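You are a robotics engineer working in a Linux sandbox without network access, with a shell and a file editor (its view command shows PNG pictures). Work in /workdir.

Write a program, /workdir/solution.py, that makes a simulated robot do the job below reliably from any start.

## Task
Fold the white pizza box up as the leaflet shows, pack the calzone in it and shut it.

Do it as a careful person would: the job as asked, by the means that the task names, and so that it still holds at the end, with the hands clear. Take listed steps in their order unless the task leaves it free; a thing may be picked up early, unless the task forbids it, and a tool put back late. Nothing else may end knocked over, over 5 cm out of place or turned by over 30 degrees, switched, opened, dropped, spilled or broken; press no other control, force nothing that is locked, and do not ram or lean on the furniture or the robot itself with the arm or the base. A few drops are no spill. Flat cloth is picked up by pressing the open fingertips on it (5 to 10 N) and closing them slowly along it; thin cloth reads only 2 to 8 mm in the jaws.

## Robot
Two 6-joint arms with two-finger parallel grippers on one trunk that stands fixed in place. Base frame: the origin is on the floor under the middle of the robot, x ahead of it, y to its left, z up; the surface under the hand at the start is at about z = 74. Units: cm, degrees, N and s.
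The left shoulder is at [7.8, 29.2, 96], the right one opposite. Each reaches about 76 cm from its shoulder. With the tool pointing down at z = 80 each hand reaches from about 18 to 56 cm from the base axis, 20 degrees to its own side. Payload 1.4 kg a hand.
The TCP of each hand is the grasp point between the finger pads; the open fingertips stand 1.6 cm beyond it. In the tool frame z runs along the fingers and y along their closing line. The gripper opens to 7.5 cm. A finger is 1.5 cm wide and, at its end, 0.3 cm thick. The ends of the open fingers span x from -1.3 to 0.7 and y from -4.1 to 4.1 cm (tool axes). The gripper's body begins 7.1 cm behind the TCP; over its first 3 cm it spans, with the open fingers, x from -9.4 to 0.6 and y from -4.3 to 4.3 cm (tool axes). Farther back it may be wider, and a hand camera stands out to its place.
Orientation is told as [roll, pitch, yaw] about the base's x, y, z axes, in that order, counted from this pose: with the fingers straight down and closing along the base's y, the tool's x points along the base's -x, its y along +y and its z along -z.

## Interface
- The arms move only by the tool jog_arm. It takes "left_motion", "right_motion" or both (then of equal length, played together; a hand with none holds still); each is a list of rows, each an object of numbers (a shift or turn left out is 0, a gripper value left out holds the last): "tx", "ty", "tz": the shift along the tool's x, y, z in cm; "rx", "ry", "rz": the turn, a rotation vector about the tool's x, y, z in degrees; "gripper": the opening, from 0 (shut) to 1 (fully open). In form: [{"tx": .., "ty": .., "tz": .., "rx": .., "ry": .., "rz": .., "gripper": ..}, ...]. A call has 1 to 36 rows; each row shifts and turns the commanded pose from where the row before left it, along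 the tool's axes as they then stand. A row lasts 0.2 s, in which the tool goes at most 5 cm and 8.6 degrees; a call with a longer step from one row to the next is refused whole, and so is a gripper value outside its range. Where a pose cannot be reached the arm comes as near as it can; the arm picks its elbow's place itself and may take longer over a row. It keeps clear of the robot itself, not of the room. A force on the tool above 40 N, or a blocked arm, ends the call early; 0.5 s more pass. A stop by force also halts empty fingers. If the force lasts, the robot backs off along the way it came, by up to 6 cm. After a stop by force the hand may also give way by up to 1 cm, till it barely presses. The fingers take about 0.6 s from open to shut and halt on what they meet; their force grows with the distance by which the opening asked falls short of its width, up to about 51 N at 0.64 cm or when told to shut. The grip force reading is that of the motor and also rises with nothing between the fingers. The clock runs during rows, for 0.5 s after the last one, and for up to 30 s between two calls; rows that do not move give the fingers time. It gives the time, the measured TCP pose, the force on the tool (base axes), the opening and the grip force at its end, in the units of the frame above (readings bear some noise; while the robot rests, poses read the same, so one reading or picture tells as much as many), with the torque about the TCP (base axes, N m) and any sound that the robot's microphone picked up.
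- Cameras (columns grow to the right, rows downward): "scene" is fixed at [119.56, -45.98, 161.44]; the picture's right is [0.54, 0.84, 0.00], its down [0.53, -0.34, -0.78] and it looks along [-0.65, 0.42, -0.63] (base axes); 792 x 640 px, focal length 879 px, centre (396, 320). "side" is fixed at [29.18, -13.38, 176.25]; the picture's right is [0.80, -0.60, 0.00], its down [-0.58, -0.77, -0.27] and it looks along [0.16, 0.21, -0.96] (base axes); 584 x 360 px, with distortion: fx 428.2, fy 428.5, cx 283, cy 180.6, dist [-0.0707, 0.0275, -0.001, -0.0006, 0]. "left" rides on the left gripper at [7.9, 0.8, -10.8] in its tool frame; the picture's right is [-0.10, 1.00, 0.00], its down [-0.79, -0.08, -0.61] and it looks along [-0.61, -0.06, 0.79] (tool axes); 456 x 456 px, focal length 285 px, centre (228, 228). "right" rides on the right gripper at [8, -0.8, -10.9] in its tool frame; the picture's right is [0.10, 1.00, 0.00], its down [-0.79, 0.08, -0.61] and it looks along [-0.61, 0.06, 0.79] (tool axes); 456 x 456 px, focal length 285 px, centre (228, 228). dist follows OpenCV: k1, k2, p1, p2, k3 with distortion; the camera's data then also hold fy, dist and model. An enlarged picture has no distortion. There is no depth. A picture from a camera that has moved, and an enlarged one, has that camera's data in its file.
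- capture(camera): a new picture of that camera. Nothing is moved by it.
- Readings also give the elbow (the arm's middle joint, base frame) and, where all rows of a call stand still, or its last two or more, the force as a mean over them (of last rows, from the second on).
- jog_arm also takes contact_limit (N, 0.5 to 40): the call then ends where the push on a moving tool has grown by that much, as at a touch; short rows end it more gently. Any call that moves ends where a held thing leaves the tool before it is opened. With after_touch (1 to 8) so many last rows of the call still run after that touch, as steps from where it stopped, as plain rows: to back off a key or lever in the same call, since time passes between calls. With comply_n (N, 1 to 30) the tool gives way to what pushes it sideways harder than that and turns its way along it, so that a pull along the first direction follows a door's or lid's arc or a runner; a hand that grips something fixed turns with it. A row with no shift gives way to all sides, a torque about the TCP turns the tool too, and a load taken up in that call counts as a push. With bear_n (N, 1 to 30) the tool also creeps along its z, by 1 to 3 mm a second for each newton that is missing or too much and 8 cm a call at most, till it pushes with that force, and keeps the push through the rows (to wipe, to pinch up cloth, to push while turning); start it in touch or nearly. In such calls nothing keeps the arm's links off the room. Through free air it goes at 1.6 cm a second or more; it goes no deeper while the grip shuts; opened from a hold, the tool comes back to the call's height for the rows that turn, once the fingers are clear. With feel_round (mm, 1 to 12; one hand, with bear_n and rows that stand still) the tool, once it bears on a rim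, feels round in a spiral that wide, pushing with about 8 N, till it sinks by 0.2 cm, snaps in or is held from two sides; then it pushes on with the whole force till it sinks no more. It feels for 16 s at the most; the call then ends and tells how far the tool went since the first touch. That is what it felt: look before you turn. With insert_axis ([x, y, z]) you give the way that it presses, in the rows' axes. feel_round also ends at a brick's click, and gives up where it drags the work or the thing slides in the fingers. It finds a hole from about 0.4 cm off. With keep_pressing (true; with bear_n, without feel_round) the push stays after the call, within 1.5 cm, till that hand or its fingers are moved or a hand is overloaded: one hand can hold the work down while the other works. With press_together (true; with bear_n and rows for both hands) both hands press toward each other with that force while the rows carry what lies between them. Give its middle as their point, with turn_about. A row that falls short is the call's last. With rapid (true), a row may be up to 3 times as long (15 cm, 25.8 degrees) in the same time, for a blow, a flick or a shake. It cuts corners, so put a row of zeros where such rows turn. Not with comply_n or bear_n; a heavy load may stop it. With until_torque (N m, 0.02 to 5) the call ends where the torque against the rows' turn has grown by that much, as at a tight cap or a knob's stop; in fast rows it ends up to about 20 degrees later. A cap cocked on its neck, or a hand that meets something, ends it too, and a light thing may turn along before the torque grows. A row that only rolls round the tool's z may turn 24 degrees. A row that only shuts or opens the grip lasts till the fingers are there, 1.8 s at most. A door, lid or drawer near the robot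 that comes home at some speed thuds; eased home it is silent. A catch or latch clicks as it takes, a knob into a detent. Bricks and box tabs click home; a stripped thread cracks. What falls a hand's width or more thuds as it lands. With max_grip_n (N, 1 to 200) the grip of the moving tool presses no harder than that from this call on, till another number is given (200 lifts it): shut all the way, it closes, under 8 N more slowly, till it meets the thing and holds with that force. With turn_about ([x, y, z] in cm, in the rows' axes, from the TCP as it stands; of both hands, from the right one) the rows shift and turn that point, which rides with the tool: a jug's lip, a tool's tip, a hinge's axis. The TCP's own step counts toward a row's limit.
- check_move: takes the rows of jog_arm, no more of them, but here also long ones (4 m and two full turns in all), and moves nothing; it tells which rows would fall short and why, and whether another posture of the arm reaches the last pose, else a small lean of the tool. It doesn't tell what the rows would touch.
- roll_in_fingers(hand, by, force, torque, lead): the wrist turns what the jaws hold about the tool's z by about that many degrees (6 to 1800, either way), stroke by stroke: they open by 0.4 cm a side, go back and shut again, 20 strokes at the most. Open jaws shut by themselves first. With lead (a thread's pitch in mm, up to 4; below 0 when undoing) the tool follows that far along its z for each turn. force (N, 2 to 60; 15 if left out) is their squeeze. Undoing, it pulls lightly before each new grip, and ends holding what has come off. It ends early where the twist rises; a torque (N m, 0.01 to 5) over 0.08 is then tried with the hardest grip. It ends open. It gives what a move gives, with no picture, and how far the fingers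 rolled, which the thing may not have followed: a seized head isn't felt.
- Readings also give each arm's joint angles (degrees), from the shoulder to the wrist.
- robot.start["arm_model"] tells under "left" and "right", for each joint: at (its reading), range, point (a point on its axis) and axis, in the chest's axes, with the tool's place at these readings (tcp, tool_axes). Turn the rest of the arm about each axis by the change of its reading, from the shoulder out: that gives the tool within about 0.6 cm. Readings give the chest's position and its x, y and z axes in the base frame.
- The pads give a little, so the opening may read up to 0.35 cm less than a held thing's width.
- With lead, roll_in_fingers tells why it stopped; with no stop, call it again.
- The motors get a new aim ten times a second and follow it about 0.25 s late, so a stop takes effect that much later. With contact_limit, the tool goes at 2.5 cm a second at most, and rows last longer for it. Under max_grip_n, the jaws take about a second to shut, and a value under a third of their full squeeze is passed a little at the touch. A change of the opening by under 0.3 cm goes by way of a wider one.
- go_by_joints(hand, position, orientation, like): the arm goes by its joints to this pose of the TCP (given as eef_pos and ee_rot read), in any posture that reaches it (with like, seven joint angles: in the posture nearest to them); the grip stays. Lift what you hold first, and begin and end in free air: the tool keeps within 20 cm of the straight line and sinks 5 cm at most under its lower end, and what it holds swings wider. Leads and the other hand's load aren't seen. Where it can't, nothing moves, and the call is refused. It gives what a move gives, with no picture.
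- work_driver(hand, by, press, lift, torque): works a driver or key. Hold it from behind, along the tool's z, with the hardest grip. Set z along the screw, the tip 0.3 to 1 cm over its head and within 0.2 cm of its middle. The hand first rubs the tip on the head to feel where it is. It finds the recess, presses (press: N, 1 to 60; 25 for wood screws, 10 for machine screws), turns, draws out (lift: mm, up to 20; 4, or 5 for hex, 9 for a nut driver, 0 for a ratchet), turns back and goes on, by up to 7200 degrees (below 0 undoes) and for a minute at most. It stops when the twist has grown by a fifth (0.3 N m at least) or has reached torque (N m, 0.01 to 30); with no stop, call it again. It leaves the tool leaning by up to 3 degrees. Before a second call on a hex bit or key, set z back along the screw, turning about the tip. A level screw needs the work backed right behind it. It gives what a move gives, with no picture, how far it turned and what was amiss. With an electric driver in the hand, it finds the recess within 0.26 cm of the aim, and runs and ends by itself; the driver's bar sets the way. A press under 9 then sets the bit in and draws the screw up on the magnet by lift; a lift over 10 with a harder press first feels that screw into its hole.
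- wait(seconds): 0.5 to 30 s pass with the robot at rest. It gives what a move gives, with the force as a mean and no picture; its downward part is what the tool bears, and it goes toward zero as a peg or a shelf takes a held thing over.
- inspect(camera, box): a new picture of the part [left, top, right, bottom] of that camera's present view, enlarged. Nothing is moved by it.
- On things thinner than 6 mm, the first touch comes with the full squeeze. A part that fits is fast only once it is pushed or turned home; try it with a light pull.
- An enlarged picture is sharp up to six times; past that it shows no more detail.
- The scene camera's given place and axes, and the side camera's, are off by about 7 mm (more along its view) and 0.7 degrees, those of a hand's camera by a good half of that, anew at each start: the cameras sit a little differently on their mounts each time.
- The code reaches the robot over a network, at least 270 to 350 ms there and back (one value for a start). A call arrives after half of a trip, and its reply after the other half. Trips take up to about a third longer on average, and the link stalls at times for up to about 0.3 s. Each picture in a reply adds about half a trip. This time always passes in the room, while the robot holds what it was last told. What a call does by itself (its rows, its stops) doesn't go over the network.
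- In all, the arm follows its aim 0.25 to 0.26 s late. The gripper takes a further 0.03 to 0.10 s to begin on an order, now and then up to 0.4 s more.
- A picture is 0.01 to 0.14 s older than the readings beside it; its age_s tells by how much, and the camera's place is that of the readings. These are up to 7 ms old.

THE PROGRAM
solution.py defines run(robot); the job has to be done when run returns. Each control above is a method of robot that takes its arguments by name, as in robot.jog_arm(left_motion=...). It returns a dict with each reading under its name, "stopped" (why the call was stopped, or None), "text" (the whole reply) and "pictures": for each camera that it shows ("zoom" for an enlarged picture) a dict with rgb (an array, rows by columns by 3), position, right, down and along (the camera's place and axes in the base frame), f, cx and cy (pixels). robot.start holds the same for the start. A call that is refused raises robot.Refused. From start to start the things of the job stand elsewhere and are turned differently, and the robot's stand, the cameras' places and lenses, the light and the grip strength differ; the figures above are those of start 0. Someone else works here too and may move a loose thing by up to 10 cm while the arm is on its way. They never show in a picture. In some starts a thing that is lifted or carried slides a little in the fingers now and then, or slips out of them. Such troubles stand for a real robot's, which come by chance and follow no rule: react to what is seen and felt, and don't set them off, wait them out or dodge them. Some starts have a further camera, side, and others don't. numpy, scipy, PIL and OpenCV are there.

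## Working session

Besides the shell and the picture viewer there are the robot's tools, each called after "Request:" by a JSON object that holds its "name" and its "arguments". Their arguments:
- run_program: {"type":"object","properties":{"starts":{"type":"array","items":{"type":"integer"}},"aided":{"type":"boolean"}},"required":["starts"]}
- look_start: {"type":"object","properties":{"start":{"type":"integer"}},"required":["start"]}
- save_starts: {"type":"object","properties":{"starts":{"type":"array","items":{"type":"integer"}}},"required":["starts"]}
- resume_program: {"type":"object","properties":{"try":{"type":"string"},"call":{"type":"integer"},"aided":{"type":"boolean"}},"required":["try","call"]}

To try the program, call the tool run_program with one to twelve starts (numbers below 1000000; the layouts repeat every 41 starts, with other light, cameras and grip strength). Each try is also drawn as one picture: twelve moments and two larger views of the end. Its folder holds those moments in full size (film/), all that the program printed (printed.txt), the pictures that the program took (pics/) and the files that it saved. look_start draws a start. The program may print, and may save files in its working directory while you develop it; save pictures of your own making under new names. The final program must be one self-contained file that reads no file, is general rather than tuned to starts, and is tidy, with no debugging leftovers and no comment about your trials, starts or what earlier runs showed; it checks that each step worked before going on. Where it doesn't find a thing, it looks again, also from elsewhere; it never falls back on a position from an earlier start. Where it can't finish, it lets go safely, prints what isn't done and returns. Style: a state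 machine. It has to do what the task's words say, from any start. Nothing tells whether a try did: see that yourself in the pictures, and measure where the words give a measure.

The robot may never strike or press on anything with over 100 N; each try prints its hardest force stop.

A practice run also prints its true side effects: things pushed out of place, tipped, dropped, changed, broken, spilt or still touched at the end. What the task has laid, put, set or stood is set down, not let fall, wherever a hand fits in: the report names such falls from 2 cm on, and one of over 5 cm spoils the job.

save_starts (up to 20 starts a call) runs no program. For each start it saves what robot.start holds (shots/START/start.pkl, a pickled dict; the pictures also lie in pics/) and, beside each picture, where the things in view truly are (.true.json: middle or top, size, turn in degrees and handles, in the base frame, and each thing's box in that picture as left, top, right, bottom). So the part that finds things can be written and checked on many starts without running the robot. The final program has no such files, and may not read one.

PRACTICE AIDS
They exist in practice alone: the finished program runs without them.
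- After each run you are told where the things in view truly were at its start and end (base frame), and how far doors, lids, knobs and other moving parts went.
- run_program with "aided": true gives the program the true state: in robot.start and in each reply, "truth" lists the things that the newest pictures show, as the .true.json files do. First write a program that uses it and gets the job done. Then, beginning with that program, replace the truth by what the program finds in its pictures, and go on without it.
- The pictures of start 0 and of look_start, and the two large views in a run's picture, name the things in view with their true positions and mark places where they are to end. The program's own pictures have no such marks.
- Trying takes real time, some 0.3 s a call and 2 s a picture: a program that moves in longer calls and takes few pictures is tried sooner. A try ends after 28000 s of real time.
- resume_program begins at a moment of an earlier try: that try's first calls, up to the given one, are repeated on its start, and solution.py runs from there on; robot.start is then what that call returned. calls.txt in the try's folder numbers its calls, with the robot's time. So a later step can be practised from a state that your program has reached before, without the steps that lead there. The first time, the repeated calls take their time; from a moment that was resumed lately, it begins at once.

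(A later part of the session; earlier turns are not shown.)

```bash
cd /workdir; cat src/i_eyes.py
```

```text
# ---------------------------------------------------------------- fitting the box and the cameras to the pictures

# How far off things may be: a camera's mount (degrees and cm), an arm's joints and their sag, and a single picture.
FIXED_DOUBT = np.repeat([0.7, 0.9], 3)
HAND_DOUBT = np.r_[np.repeat([0.4, 0.4], 3), 1.5, 3, 3, 3, 2, 2, 0.01, 0.3, 0.4, 0.8, 1.0, 0.8]
HAND_SLACK, FIXED_SLACK = np.repeat([0.3, 0.1], 3), np.repeat([0.1, 0.07], 3)
# What of a hand covers its own camera's picture, and which of an arm's balls make up one solid part.
PALM_ROW = 0.7
FINGER_CORNERS = np.array([(0.9, -0.25, 0.3), (0.9, 0.6, 0.3), (0.9, 2.5, -7.0), (0.9, 2.5, -9), (-0.9, -0.25, 0.3),
                           (-7, -0.25, -7.5)])
ARM_PARTS = [np.r_[:5], np.r_[5:10], np.r_[10:15], np.r_[14:16, 19:22], np.r_[16:19], np.r_[21:27], np.r_[27:32]]
TOGETHER = {'front wall': ['front wall', 'inner wall'], 'back wall': ['back wall', 'lid']}
# A fit of the box: the panels that the pictures leave in doubt, and the share of its edges that they show.
Fit = namedtuple('Fit', 'box unsure share')


def spins(axes, points):
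    """Twists for a turn of one degree about each of these lines."""
    return np.radians(np.concatenate([axes, np.cross(points, axes)], -1))


def freedoms(axes, point):
    """Twists for turns about three axes through a point, and for shifts along them."""
    return np.r_[spins(axes.T, point), np.c_[np.zeros((3, 3)), axes.T]]


def numbers_of(box):
    return np.r_[box.middle[:2], box.yaw, [box.angles[name] for name in NAMES[1:]]]


def box_from(numbers):
    return Box(numbers[:2], numbers[2], dict(zip(NAMES[1:], numbers[3:].tolist())))


def firm_of(loose):
    """The panels that do not move with these creases."""
    return [name for name in NAMES if not any(name in carried_by(other) for other in loose)]


class Eyes:
    """The cameras, and what has been learnt about their errors and those of the arms that carry them."""

    def __init__(self, hands):
        self.hands, self.arms, start = hands, hands.arms, hands.robot.start
        self.fixed = {name: View(name, picture) for name, picture in start['pictures'].items() if name not in HANDS}
        self.errors = {**{name: np.zeros(6) for name in self.fixed}, **{hand: np.zeros(18) for hand in HANDS}}
        self.mounts = {}
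        for hand, arm in self.arms.items():
            position, axes = View(hand, start['pictures'][hand]).given
            tip, tool_axes = arm.pose(arm.angles(start[f'{hand}_joint angles']))
            self.mounts[hand] = (position - tip) @ tool_axes, tool_axes.T @ axes

    def mounted(self, hand, tip, axes):
        """The place and the axes of a hand's camera."""
        (offset, mount), errors = self.mounts[hand], self.errors[hand]
        return tip + apply(axes, offset + errors[3:6]), axes @ from_vector(errors[:3]) @ mount

    def place(self, view):
        errors = self.errors[view.camera]
        if view.camera in HANDS:
            arm = self.arms[view.camera]
            points, lines, tip, axes = arm.chain(view.read + arm.error(view.read))
            position, turned = self.mounted(view.camera, tip, axes)
            joints = spins(lines, points)
            view.twists = np.r_[freedoms(axes, position), joints, joints * arm.load(view.read)[:, None]]
            view.pivot = points[4]
        else:
            position, turned = view.given[0] + errors[3:], from_vector(errors[:3]) @ view.given[1]
            view.twists = freedoms(np.eye(3), position)
            view.pivot = position + turned[:, 2] * (TABLE - position[2]) / turned[2, 2]
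        spin = from_vector(view.slack[:3])
        view.position, view.axes = view.pivot + spin @ (position - view.pivot) + view.slack[3:], spin @ turned

    def take(self, camera, blocks=(), points=None):
        """A new picture; of a fixed camera, the part round these points."""
        robot, hands = self.hands.robot, self.hands
        if camera in HANDS:
            picture = hands.note(robot.capture(camera=camera))['pictures'][camera]
        else:
            whole = self.fixed[camera]
            size = np.array(whole.rgb.shape[1::-1])
            pixels = np.array([(0, 0), size]) if points is None else whole.project(points).clip(0, size)
            half = size * np.clip((np.ptp(pixels, axis=0) / size).max() / 2 + 0.02, 0.1, 0.5)
            middle = np.clip((pixels.min(0) + pixels.max(0)) / 2, half, size - half)
            part = np.r_[middle - half, middle + half].round().astype(int).tolist()
            picture = hands.note(robot.inspect(camera=camera, box=part))['pictures']['zoom']
        return self.view_of(camera, picture, blocks)

    def view_of(self, camera, picture, blocks):
        """A picture that has just been taken, without the parts that the robot and these blocks cover."""
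        view = View(camera, picture, self.hands.read(camera) if camera in HANDS else None)
        self.place(view)
        for hand, arm in self.arms.items():
            q, gap = self.hands.joints(hand), self.hands.opening(hand)
            if hand == camera:
                tip, axes = arm.pose(q)
                view.hidden[int(len(view.hidden) * PALM_ROW):] = 1
                for side in (1, -1):
                    view.hide(tip + ((FINGER_CORNERS + Y * gap / 2) * [1, side, 1]) @ axes.T)
            else:
                balls = arm.balls(q, gap)
                for part in ARM_PARTS:
                    view.hide_balls(balls[part], RADII[part])
        view.hide_blocks([BEAM, MAST, *blocks])
        return view

    def solve(self, views, box, expected, doubt, scale, learn=False):
        """The box that best fits the views' matches and what is expected, and how far off it may still be."""
        cameras = list(self.errors) if learn else []
        doubts = [doubt] + [HAND_DOUBT if name in HANDS else FIXED_DOUBT for name in cameras]
        doubts += [HAND_SLACK if view.camera in HANDS else FIXED_SLACK for view in views]
        ends = np.cumsum([len(part) for part in doubts])
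        columns = [slice(end - len(part), end) for end, part in zip(ends, doubts)]
        doubts = np.concatenate(doubts)
        for width_now in scale * np.array([4, 2, 1, 1]):
            now = np.concatenate([numbers_of(box) - numbers_of(expected)] + [self.errors[name] for name in cameras]
                                 + [view.slack for view in views])
            normal, pull = np.diag(doubts ** -2.0), -now / doubts ** 2
            axes, shifts = frames_of(box)
            creases = [box.crease(name) for name in NAMES[1:]]
            twists = np.r_[freedoms(np.eye(3), box.middle)[[3, 4, 2]],
                           [spins(np.cross(out, fold), hinge) for hinge, out, fold in creases]]
            for view, own in zip(views, columns[1 + len(cameras):]):
                panels, flat, planes, weights = view.matches
                points, planes = shifts[panels] + apply(axes[panels], flat), planes @ view.axes.T
                misses, lines = dot(planes, points - view.position), np.c_[np.cross(points, planes), planes]
                slopes = np.zeros((len(misses), len(doubts)))
                slopes[:, columns[0]] = lines @ twists.T * np.c_[np.ones((len(misses), 3)), CARRIES[panels]]
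                slopes[:, own] = -lines @ freedoms(np.eye(3), view.pivot).T
                if learn:
                    slopes[:, columns[1 + cameras.index(view.camera)]] = -lines @ view.twists.T
                noise = 0.1 + 1.2 * np.linalg.norm(points - view.position, axis=-1) / view.f
                weights = weights / noise ** 2 / (1 + (misses / width_now) ** 2) ** 2
                normal += slopes.T @ (slopes * weights[:, None])
                pull -= slopes.T @ (weights * misses)
            now = now + np.linalg.solve(normal, pull)
            box = box_from(numbers_of(expected) + now[columns[0]])
            for name, part in zip(cameras, columns[1:]):
                self.errors[name] = now[part]
            for hand, arm in self.arms.items():
                arm.offsets, arm.sag = self.errors[hand][6:12], self.errors[hand][12:]
            for view, own in zip(views, columns[1 + len(cameras):]):
                view.slack = now[own]
                self.place(view)
        return box, np.sqrt(np.diag(np.linalg.inv(normal)))[columns[0]]

    def agreement(self, views, box, names=NAMES):
        """For each panel, how many edge points should show, and how many do."""
        due, shown = np.zeros((2, len(NAMES)))
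        for view in views:
            edges = edges_of(box, view.position, names)
            support = view.support(edges, 0.15)
            weights = edges.weights * np.isfinite(support)
            due += np.bincount(edges.panels, weights, len(NAMES))
            shown += np.bincount(edges.panels, weights * np.nan_to_num(support), len(NAMES))
        return due, shown

    def refine(self, views, box, expected, doubt, reaches, names=NAMES, learn=False):
        for reach in reaches:
            for view in views:
                view.match(box, reach, names)
            box, left = self.solve(views, box, expected, doubt, reach / 2, learn)
        return box, left

    @staticmethod
    def scan(views, box, name, expected, unknown=()):
        """The box with a crease at the angle that the pictures bear out best; some creases are tried together."""
        if name == 'front wall':
            trials = [front_folded(box, wall, slope - wall) for wall in range(0, 75, 6) for slope in range(0, 230, 7)
                      if -4 < slope - wall < 100 + wall] + [box.folded(LATCHED)]
        elif name == 'back wall':
            trials = [box.folded({name: wall, 'lid': slope - wall}) for wall in range(0, 95, 11)
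                      for slope in range(0, 185, 4) if -10 < slope - wall < min(100, wall + 30)]
        else:
            trials = [box.folded({name: angle}) for angle in np.arange(-49, 137, 3.5)]

        names, reach, usual = (firm_of(unknown), 0.3, 0.7) if name in TOGETHER else (carried_by(name), 0.2, 0.4)

        def merit(trial):
            score = -2 * np.log1p((numbers_of(trial) - numbers_of(expected))[3:] ** 2 / 20 ** 2).sum()
            for view in views:
                edges = edges_of(trial, view.position, names)
                score += np.nansum(edges.weights * (view.support(edges, reach) - usual))
            return score + 12 * (trial is box)

        return max(trials + [box] * (name in TOGETHER), key=merit)

    def borne_out(self, views, box, name):
        """Whether the pictures show a panel, with those that hang on it, where this box has them."""
        due, shown = self.agreement(views, box, carried_by(name))
        return shown.sum() > max(6, 0.45 * due.sum())

    def locate(self, views, expected, loose=(), start=None, shift=0.6):
        """Fit the box, which may have shifted a little, and whose loose creases may be far from what is expected."""
        doubt = np.r_[shift, shift, 3 * shift, [0.7] * (len(NAMES) - 1)]
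        self.relax(views)
        box, _ = self.refine(views, start or expected, start or expected, doubt, (2 * shift, shift, 0.3), firm_of(loose))
        placed, scanned = Box(box.middle, box.yaw, expected.angles), []
        doubt[3:] = [0.3 if name in expected.settled else 1.0 if abs(expected.angles[name]) < 3 else 2.5
                     for name in NAMES[1:]]
        found = loose
        for k, name in enumerate(loose):
            box = self.scan(views, box, name, expected, loose[k + 1:])
        for _ in range(2):
            scanned += [crease for name in found for crease in TOGETHER.get(name, [name])]
            doubt[3:][np.isin(NAMES[1:], scanned)] = 25
            placed = placed.folded({'wall top': box.angles['wall top']})
            box, left = self.refine(views, box, placed, doubt, (0.4, 0.25))
            due, shown = self.agreement(views, box)
            share, count, found = shown.sum() / (due.sum() + 5), shown.sum(), []
            for name, d, s in zip(NAMES, due, shown):
                if d > 12 and s < 0.3 * d and share > 0.4 and name not in (*scanned, *box.settled, 'base', 'wall top'):
                    trial = self.scan(views, box, name, expected)
                    if self.borne_out(views, trial, name):
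                        box, found = trial, found + [name]
            if not found:
                break
        unsure = [name for k, name in enumerate(NAMES[1:]) if name in scanned and not (name in FRONT and box.latched)
                  and (left[k + 3] > 2.2 + 2 * (name in FRONT) or not self.borne_out(views, box, name))]
        if share < 0.5 or count < 20 or left[:2].max() > 0.25:
            unsure = ['base']
        return Fit(box.folded(LATCHED) if box.latched else box, unsure, share)

    def search(self, views, expected, loose):
        """Fit the box, which may be a good way from where it is expected."""
        fits = []
        for view in views:
            edges = edges_of(expected, view.position, firm_of(loose))
            shape = Shape((edges.points - expected.middle)[::3] @ expected.axes, edges.across[::3] @ expected.axes)
            place, score = hunt([view], [view.channel(WHITE, 1.5)], shape, numbers_of(expected)[:3], (14, 14, 35), 1)
            if score > 0.03:
                fits.append(self.locate(views, expected, loose, Box(place, place[2], expected.angles)))
        best = max(fits, key=lambda fit: fit.share, default=Fit(expected, ['base'], 0))
        return self.locate(views, expected, loose, best.box)

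    def align(self, views, new, box):
        """Learn the errors of the cameras and the arms from pictures of the flat blank, some of which are new."""
        doubt = np.r_[5, 5, 10, [0.4] * (len(NAMES) - 1)]
        for view in new:
            place, _ = hunt([view], [view.channel(WHITE, 1.5)], shape_of(box), numbers_of(box)[:3], (4, 4, 8))
            view.match(Box(place, place[2]), 1.0)
        flat = Box(box.middle, box.yaw)
        for reach in (1.2, 0.7, 0.4, 0.2):
            box, _ = self.solve(views, box, flat, doubt, reach / 2, True)
            for view in views if reach < 0.3 else new:
                view.match(box, reach)
        return self.solve(views, box, flat, doubt, 0.1, True)[0]

    def shows(self, view, box):
        due, shown = self.agreement([view], box)
        return shown.sum() > 0.6 * due.sum() + 10

    def find_blank(self, views):
        """Find the flat blank anywhere, either way round, and learn first errors of the cameras from it."""
        place, _ = hunt(views, [view.channel(WHITE, 1.5) for view in views], shape_of(Box((0, 0), 0)),
                        np.array([42, 10, 0]), (30, 36, 180), 1.8)
        box = Box(place, place[2])
        for box in (box, Box(box.at(0, 16), box.yaw + 180)):
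            self.errors = {name: errors * 0 for name, errors in self.errors.items()}
            self.relax(views)
            box = self.align(views, views, box)
            due, shown = self.agreement(views, box)
            if shown.sum() > 0.65 * due.sum() + 40:
                return box
        return None

    def relax(self, views):
        """Put the views' cameras where the errors that have been learnt say."""
        for hand, arm in self.arms.items():
            arm.offsets, arm.sag = self.errors[hand][6:12], self.errors[hand][12:]
        for view in views:
            view.slack = np.zeros(6)
            self.place(view)


def find_leaflet(views):
    place, score = hunt(views, [view.channel(WHITE, 1.5) for view in views], LEAFLET_SHAPE, np.array([55, 20, -90]), (36, 60, 90))
    return place if score > 0.15 else None


def find_board(views, near=(58, -5), span=30):
    place, score = hunt(views, [view.channel(DARK, 1.5) for view in views], BOARD_SHAPE, np.r_[near[:2], 0], (span, span, 90))
    return place if score > 0.2 else None


def find_calzone(views, near, span):
    place, score = hunt(views, [view.channel(ORANGE, 1.0) for view in views], CALZONE_SHAPE, np.r_[near[:2], 0], (span, span, 90), 0.2)
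    return place if score > 0.3 else None


def board_rise(view, board):
    """By how much the board seems higher than it is in a close picture, as an arm that reaches far errs in height."""
    image, rises = view.channel(DARK, 1.0), np.arange(-2.7, 2.8, 0.3)
    scores = np.array([hunt([view], [image], BOARD_SHAPE._replace(points=BOARD_SHAPE.points + Z * rise), board,
                            (5, 5, 6), 0.12, 0.15)[1] for rise in rises])
    weights = np.exp((scores - scores.max()) / 0.015 - (rises / 1.5) ** 2 / 2)
    return rises @ weights / weights.sum() * (scores.max() > 0.15)


def find_edge(views, box, facing):
    """The table's near edge, which runs roughly across this bearing: the way in from it, and its distance from the base.

    Laid on the table's plane, all pictures have a step there, with calm wood on one side and a jumble on the other.
    """
    grid = box.middle + np.moveaxis(np.mgrid[-46:8:0.25, -50:50:0.5, :1], 0, -1)[:, :, 0] @ turn(Z, facing).T
    colours = np.array([[view.sample(view.channel(colour, 1.0), view.project(grid)) for colour in (X, Z)] for view in views])
    steps = np.minimum(np.linalg.norm(colours[:, :, 2:] - colours[:, :, :-2], axis=1), 0.3)
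    counts = np.isfinite(steps).sum(0)
    steps, points = (np.nansum(steps, 0) / (counts + 1))[counts > 1], grid[1:-1][counts > 1]
    best = (0.04, None)
    for inward in level(facing + np.arange(-27, 27, 0.5)):
        lines = np.int32(np.round((points @ inward + 150) / 0.25))
        profile = np.bincount(lines, steps) / (np.bincount(lines) + 12)
        scores = np.correlate(profile, np.r_[[0.5 / 20] * 20, 0.25, 0.5, 0.25, 0, [-1.5 / 19] * 19], 'same')
        best = max(best, (scores.max(), (inward, scores.argmax() * 0.25 - 150)), key=lambda found: found[0])
    return best[1]
```

```bash
cd /workdir && wc -l src/*.py && cat src/k_job.py
```

```text
    81 src/a_base.py
   161 src/b_arm.py
   134 src/c_box.py
   137 src/d_hands.py
   244 src/e_plan.py
   222 src/f_work.py
   318 src/g_folds.py
   232 src/h_see.py
   318 src/i_eyes.py
   248 src/j_work.py
   379 src/k_job.py
  2474 total


# ---------------------------------------------------------------- the job

EARS = [f'{side} {end} ear' for end in ENDS for side in SIDES]
WINGS = [f'{side} lid wing' for side in SIDES]
SIDE_WALLS = [f'{side} side' for side in SIDES]
RAISED = {'front wall': 51, 'wall top': 3, 'inner wall': 27}
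SPRUNG = {'front wall': 52, 'wall top': 36, 'inner wall': 76}
SHUT = {'back wall': 88, 'lid': 93, 'lid flap': 86, **dict.fromkeys(WINGS, 90)}
AJAR = {'back wall': 42, 'lid': 19}
CREASED = 18
SOFT_GRIP = 5
# What each state is to bring about, and how often it may be entered.
STATES = {
    'survey': ('finding the blank, the leaflet and the board', 3),
    'calibrate': ('measuring the arms against the blank', 3),
    'crease_front': ('creasing the inner wall', 9),
    'raise_sides': ('raising the side walls', 20),
    'fold_ears': ('folding the ears in', 16),
    'square_sides': ('setting the side walls upright', 20),
    'raise_front': ('raising the front wall', 8),
    'roll_front': ('rolling the inner wall in and latching it', 9),
    'fold_flap': ('folding the flap of the lid', 10),
    'fold_wings': ('folding the wings of the lid', 22),
    'raise_lid': ('raising the back wall and the lid', 7),
    'pack': ('packing the calzone', 9),
    'shut_lid': ('shutting the lid', 7),
    'finish': ('clearing the hands', 3),
    'recover': ('getting clear and finding the box again', 25)}


class Job(Worker):
    """The state machine. Each state takes one step, looks at the outcome and names the state that follows."""

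    def __init__(self, robot):
        super().__init__(robot)
        self.views, self.strokes, self.interrupted = [], Counter(), 'survey'

    def run(self, state='survey'):
        visits = Counter()
        while state:
            visits[state] += 1
            if visits[state] > STATES[state][1]:
                return self.give_up(self.interrupted if state == 'recover' else state)
            before = self.box
            try:
                following = getattr(self, state)()
            except (Trouble, self.hands.robot.Refused) as trouble:
                print(f'Trouble while {STATES[state][0]}: {trouble}')
                self.interrupted = self.interrupted if state == 'recover' else state
                self.setbacks += 1
                following = 'recover'
            if 'recover' not in (state, following):
                in_vain = state == following and np.abs(numbers_of(self.box) - numbers_of(before))[3:].max() < 5
                self.setbacks = self.setbacks + 1 if in_vain else 0
            state = following
        print('The box is folded, the calzone is in it and the lid is shut.')

    def give_up(self, state):
        with suppress(Trouble, self.hands.robot.Refused):
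            self.let_go()
        left = list(STATES)[list(STATES).index(state):-2] or [state]
        print('Not done: ' + '; '.join(STATES[name][0] for name in left) + '.')

    def recover(self):
        self.let_go()
        if self.edge:
            self.look(self.box, self.handled)
        return self.interrupted

    def survey(self):
        """Find the blank and what stands round it, from more lookouts if the first are not enough."""
        views = []
        for k, posture in enumerate(LOOKOUTS):
            views += self.lookout(posture)
            if k in (0, 3):
                views += [self.eyes.take(camera) for camera in self.eyes.fixed]
            self.box = self.eyes.find_blank(views) if k else None
            if self.box and self.find_things(views):
                self.views = views
                return 'calibrate'
        raise Trouble('they are not all to be seen')

    def find_things(self, views):
        views = [view.without(map(self.box.outline, NAMES)) for view in views]
        self.leaflet, self.board = find_leaflet(views), find_board(views)
        return self.leaflet is not None and self.board is not None

    def calibrate(self):
        """Each hand looks at the blank from many sides, which tells how its arm and its camera err."""
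        views, targets = self.views, self.box.at(np.array([0, -9, 9, 0, 0]), np.array([0, 0, 0, -12, 18]))
        points = edges_of(self.box, self.box.middle + Z * 99).points
        for hand in HANDS:
            plans = [plan for plan in self.outlooks(hand, targets, (24, 32), 300) if self.in_sight(plan, points).sum() > 70]
            for plan in tour(plans, self.hands.joints(hand), 8):
                with suppress(Trouble):
                    self.approach(plan)
                    views.append(self.eyes.take(hand, self.screens))
                    self.box = self.eyes.align(views, views[-1:], self.box)
                    for each in HANDS:
                        self.hands.settle(each)
        views = [view for view in views if self.eyes.shows(view, self.box)]
        if min(sum(view.camera == hand for view in views) for hand in HANDS) < 4 or not self.find_things(views):
            return 'survey'
        self.box = self.eyes.align(views, [], self.box)
        self.edge = find_edge([view.without(map(self.box.outline, NAMES), self.things) for view in views], self.box, self.leaflet[2] + 90)
        self.views = []
        return 'crease_front' if self.edge else 'survey'

    def crease_front(self):
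        """The inner wall's edge is bent up now, while a hand still has room to pinch it."""
        if sum(self.box.angles[name] for name in FRONT) > CREASED:
            return 'raise_sides'
        self.break_crease('inner wall')
        return 'crease_front'

    def wanting(self, names, angle, ease):
        """Those of these creases that are not folded far enough; each stroke on one lowers the demand."""
        return [name for name in names if self.box.angles[name] < angle - ease * min(self.strokes[name], 3)]

    def one_of(self, names):
        """The first of these; after each setback, the next."""
        return names[self.setbacks % len(names)]

    def fold(self, name, stroke, top, hold, rest):
        """One more pinch or sweep on a panel. Where the finger has slipped off before, it goes in deeper."""
        slips = min(self.strokes['slip', name], 2)
        if self.box.angles[name] < CREASED + 4.5 * slips:
            self.break_crease(name)
        else:
            self.sweep(partial(stroke, name=name, top=top + 3 * min(self.strokes[name], 3), lap=1.2 + 0.45 * slips), name, hold, rest)
            self.strokes[name if self.box.angles[name] > rest - 20 else ('slip', name)] += 1

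    def raise_sides(self):
        names = self.wanting(SIDE_WALLS, 86, 4)
        if not names:
            return 'fold_ears'
        self.fold(self.one_of(sorted(names, key=lambda name: -round(self.box.angles[name] / 10))), side_sweep, 162, 25, 89)
        return 'raise_sides'

    def fold_ears(self):
        names, hands = self.wanting(EARS, 88, 3), self.hands
        if not names:
            return 'square_sides'
        name = self.one_of(sorted(names, key=lambda name: self.choose(ear_sweep(self.box, name))[0]))
        hand, path, _ = self.begin(partial(ear_sweep, name=name))
        self.come_down(hand, path)
        hands.track({hand: path[2:3]}, 3)
        hands.move(hand, path[3:5])
        self.come_down(hand, path[4:])
        hands.move(hand, path[6:8], 1.0)
        if np.linalg.norm(hands.track({hand: path[8:-2]}, 4, jam=2)) > 2:
            raise Trouble('an ear has jammed')
        hands.wait(15)
        hands.move(hand, path[-2:], 1.5)
        hands.settle(hand)
        self.strokes[name] += 1
        self.look(self.box.folded({PANELS[name].parent: 78, name: 92}), [PANELS[name].parent, name])
        return 'fold_ears'

    def square_sides(self):
        """A side wall that leans out holds its ear too high for the inner wall to roll over it."""
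        for name in SIDE_WALLS:
            if self.box.angles[name] < 87 - 3 * self.strokes['upright', name]:
                hand, path, _ = self.begin(partial(uprighting, name=name))
                self.hold_wall(hand, path)
                self.strokes['upright', name] += 1
                self.look(self.box.folded({name: 90}), [name])
                return 'square_sides'
        return 'raise_front'

    def raise_front(self):
        hands = self.hands
        if self.box.angles['front wall'] > 35:
            return 'roll_front'
        hand, path, _ = self.begin(front_raise, lambda box: front_roll(box.folded(RAISED)))
        self.come_down(hand, path)
        hands.move(hand, path[2:5], 1.0)
        hands.track({hand: path[5:]})
        hands.wait(10)
        end = path[-1]._replace(force=NO_FORCE)
        hands.move(hand, [end._replace(tip=end.tip + Z * up - self.box.v * out) for up, out in ((1.5, 1), (3, 4), (3, 8))], 1.5)
        hands.settle(hand)
        self.look(self.box.folded(RAISED), ['front wall'])
        return 'raise_front'

    def roll_front(self):
        """Roll the inner wall in, squeeze the double wall flat, and press on its top until the tabs click home."""
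        hands = self.hands
        if self.box.latched:
            return 'fold_flap'
        hand, path, _ = self.begin(partial(front_roll, wider=self.strokes['roll'] % 3 * 0.4))
        self.strokes['roll'] += 1
        wall, clicks = path[-1], hands.clicks
        self.come_down(hand, path)
        hands.move(hand, path[2:4], 1.0)
        hands.track({hand: path[4:6]}, 6)
        for pose in path[6:-2]:
            if hands.track({hand: [pose]}, 8, free=self.box.v, max_grip_n=25)[2] < -2:
                break
        for lean, down in ((0, 26), (0, 31), (-10, 31), (-16, 31), (0, 35)):
            astride = 0.5 < hands.opening(hand) < 3.2 and hands.pose(hand)[0][2] < wall.tip[2] + 2.2
            if not astride or hands.clicks >= clicks + 2:
                break
            grip = wall._replace(axes=turn(self.box.u, lean) @ wall.axes, force=NO_FORCE)
            loosened = [shut_jaws(grip, hands.opening(hand) + 0.4)] * 4 * (down > 26)
            if not hands.play({hand: loosened + [grip] * 7}, max_grip_n=FULL_GRIP) and 0.5 < hands.opening(hand) < 1.25:
                pressing = wall._replace(force=-Z * down, spot=HEEL)
                hands.play({hand: [pressing] * 6}, max_grip_n=4)
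                hands.play({hand: [shut_jaws(pressing, 1.3)] * 6})
        loose = hands.goal[hand]._replace(gap=hands.opening(hand) + 2, force=NO_FORCE, tip=hands.pose(hand)[0] + Z * 0.7)
        hands.move(hand, [loose] * 4 + [loose._replace(tip=loose.tip + Z * 7)], max_grip_n=FULL_GRIP)
        hands.settle(hand)
        if hands.clicks >= clicks + 2:
            self.look(self.box.folded(LATCHED))
        else:
            self.look(self.box.folded(LATCHED if hands.clicks > clicks else SPRUNG), ['front wall'])
        for name in SIDE_WALLS:
            self.strokes['upright', name] = 0
        return 'roll_front' if self.box.latched else 'square_sides'

    def flap_wanting(self):
        return self.wanting(['lid flap'], 54, 3)

    def fold_flap(self):
        """The flap is folded only part of the way, as its spring is what holds the lid shut."""
        if not self.flap_wanting():
            return 'fold_wings'
        self.fold('lid flap', lid_sweep, 115, 3, 62)
        return 'fold_flap'

    def fold_wings(self):
        names = self.wanting(WINGS, 92, 1)
        if not names:
            return 'fold_flap' if self.flap_wanting() else 'raise_lid'
        self.fold(self.one_of(sorted(names, key=lambda name: -round(self.box.angles[name] / 10))), lid_sweep, 165, 25, 94)
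        return 'fold_wings'

    def raise_lid(self):
        hands = self.hands
        if self.box.slope > 8:
            return 'pack'
        hand, path, _ = self.begin(hoist)
        hands.move(hand, path[1:2], 2)
        hands.move(hand, path[2:3] * 5, max_grip_n=12)
        hands.move(hand, [pose._replace(force=Z * 2) for pose in path[3:-2]], 1.5)
        hands.wait(8)
        hands.move(hand, path[-4:-6:-1], 1.5)
        loose = shut_jaws(path[-5], 2.5)
        hands.move(hand, [loose] * 4 + [loose._replace(tip=loose.tip + Z * 8)], max_grip_n=FULL_GRIP)
        hands.settle(hand)
        self.look(self.box.folded({'back wall': 14, 'lid': -2.5}), ['back wall'])
        return 'raise_lid'

    def see_calzone(self, views, near, span):
        """Where the calzone lies, on the board, on the table or in the box; None if these views do not show it."""
        place = find_calzone(views, near, span)
        if place is None:
            return None
        foot = np.r_[place[:2], TABLE]
        in_box = np.abs((foot - self.box.middle) @ self.box.axes).max() < 8
        return Lie(foot + Z * (CARD if in_box else BOARD * (block_gap(foot, board_blocks(self.board)[:1]) < 0)), place[2])

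    def locate_calzone(self):
        """Find the calzone with the fixed cameras or from the lookouts, then from close above."""
        views = [self.eyes.take(camera) for camera in (*self.eyes.fixed, *HANDS)]
        calzone = self.see_calzone(views, (self.board + self.box.middle) / 2, 32)
        if calzone is None:
            for hand in HANDS:
                self.travel(hand, mirrored(LOOKOUTS[2], hand), JAWS)
            views = [self.eyes.take(camera) for camera in (*self.eyes.fixed, *HANDS)]
            calzone = self.see_calzone(views, (self.board + self.box.middle) / 2, 32)
        if calzone is None:
            raise Trouble('the calzone is not to be seen')
        board = find_board(views, self.board, 14)
        self.board = self.board if board is None else board
        return self.see_calzone(views, calzone.foot, 2) or calzone

    def pack_plans(self, calzone, box):
        """The cost of packing the calzone in a box, and the best plans to pick it up and to put it down."""
        best, beside = (np.inf, None, None), [board_blocks(self.board)[0], calzone_block(calzone)]
        for arm in self.arms.values():
            for pick in feasible(arm, pick_ways(calzone), leaflet_blocks(self.leaflet), box.blocks(), beside, 6):
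                for put in feasible(arm, put_ways(box, pick.path[2], calzone), leaflet_blocks(self.leaflet), box.blocks(), most=1):
                    best = min(best, (pick.cost / 3 + put.cost, pick, put), key=lambda plans: plans[0])
        return best

    def pack(self):
        hands = self.hands
        calzone = self.locate_calzone()
        if np.abs((calzone.foot - self.box.middle) @ self.box.axes).max() < 4.5:
            self.contents = [calzone_block(calzone)]
            return 'shut_lid'
        self.arrange(lambda box, _: self.pack_plans(calzone, box)[0])
        _, pick, put = self.pack_plans(calzone, self.box)
        if pick is None:
            raise Trouble('no arm reaches both the calzone and the box')
        hand = pick.hand
        self.make_way(pick)
        self.make_way(put)
        self.approach(pick)
        view = self.eyes.take(hand)
        rise = Z * board_rise(view, self.board)
        view.position = view.position - rise
        seen = self.see_calzone([view], calzone.foot, 4)
        if seen is None or np.linalg.norm(seen.foot - calzone.foot) > 3.5 or abs(wrap(seen.yaw - calzone.yaw, 180)) > 20:
            return 'pack'
        calzone = Lie(seen.foot, calzone.yaw + wrap(seen.yaw - calzone.yaw, 180) / 2)
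        path = nearest_path(pick_ways(calzone), pick.path[1], rise)
        self.come_down(hand, path)
        hands.track({hand: path[2:3]}, 3)
        grip = shut_jaws(hands.goal[hand])
        grip = grip._replace(force=grip.force - Z * 1.5)
        hands.move(hand, [shut_jaws(grip, JAWS)] * 3 + [grip] * 9, max_grip_n=SOFT_GRIP)
        hands.move(hand, [shut_jaws(path[3])], 1.5, max_grip_n=SOFT_GRIP)
        if hands.opening(hand) > 2:
            self.travel(hand, put.q[0], 0, SOFT_GRIP)
        if hands.opening(hand) > 2:
            path = nearest_path(put_ways(self.box, path[2]._replace(tip=path[2].tip - rise), calzone), put.path[1], 0)
            hands.move(hand, [shut_jaws(pose) for pose in path[1:3]], 1.5, max_grip_n=SOFT_GRIP)
            hands.move(hand, path[3:4] * 4 + path[4:], 2)
        hands.settle(hand)
        return 'pack'

    def shut_lid(self):
        """One hand brings the lid over from behind while the other tucks its flap in behind the front wall."""
        hands = self.hands
        if self.box.slope > 172:
            return 'finish'
        hand, path, tuck = self.begin(shut)
        other, over = OTHER[hand], len(path) - len(TUCK)
        self.come_down(hand, path)
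        hands.move(hand, path[2:4], 1.0)
        if np.linalg.norm(hands.track({hand: path[4:over]}, 3, jam=1.3)) > 1.3:
            self.back_off(hand, path[:over])
            raise Trouble('a wing has caught on a side wall')
        both = {hand: path[over:], other: tuck[5:]}
        hands.move(other, tuck[4:6], 2)
        if np.linalg.norm(hands.track({each: both[each][1:TUCKED] for each in HANDS}, 6, 1.0, jam=1.5)) > 1.5:
            self.back_off(hand, path[:over])
            raise Trouble('the flap does not go in behind the front wall')
        hands.play({each: [pose for pose in both[each][TUCKED:] for _ in range(2)] for each in HANDS}, 1.5)
        hands.move(other, tuck[:1])
        hands.settle(other)
        self.pin = None
        self.back_off(hand, path[:over])
        hands.wait(10)
        self.look(self.box.folded(SHUT), ['back wall', 'lid flap'])
        return 'shut_lid'

    def back_off(self, hand, path):
        """Let the lid spring open again, with the hand that pushed it going back along its path."""
        here = np.argmin([np.linalg.norm(pose.tip - self.hands.pose(hand)[0]) for pose in path])
        self.hands.move(hand, [pose._replace(force=NO_FORCE) for pose in path[here:6:-1]] + path[:1], 1.8)
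        self.hands.settle(hand)
        self.box = self.box.folded(AJAR)

    def finish(self):
        for hand in HANDS:
            self.travel(hand, mirrored(PARKING[1], hand), 0)
        self.look(self.box, ['back wall'])
        return None if self.box.slope > 172 else 'shut_lid'


def tour(plans, start, count):
    """Some of the plans, with postures as unlike as can be, in an order that keeps the ways between them short."""
    postures, chosen = np.array([start] + [plan.q[0] for plan in plans]), [0]
    apart = np.linalg.norm((postures[:, None] - postures) * [1.5, 1.5, 1.5, 1, 1, 0.5], axis=-1)
    for _ in range(min(count, len(plans))):
        chosen.append(apart[chosen].min(0).argmax())
    order = [chosen.pop(0)]
    while chosen:
        order.append(chosen.pop(apart[order[-1], chosen].argmin()))
    return [plans[k - 1] for k in order[1:]]


def run(robot):
    Job(robot).run()
```

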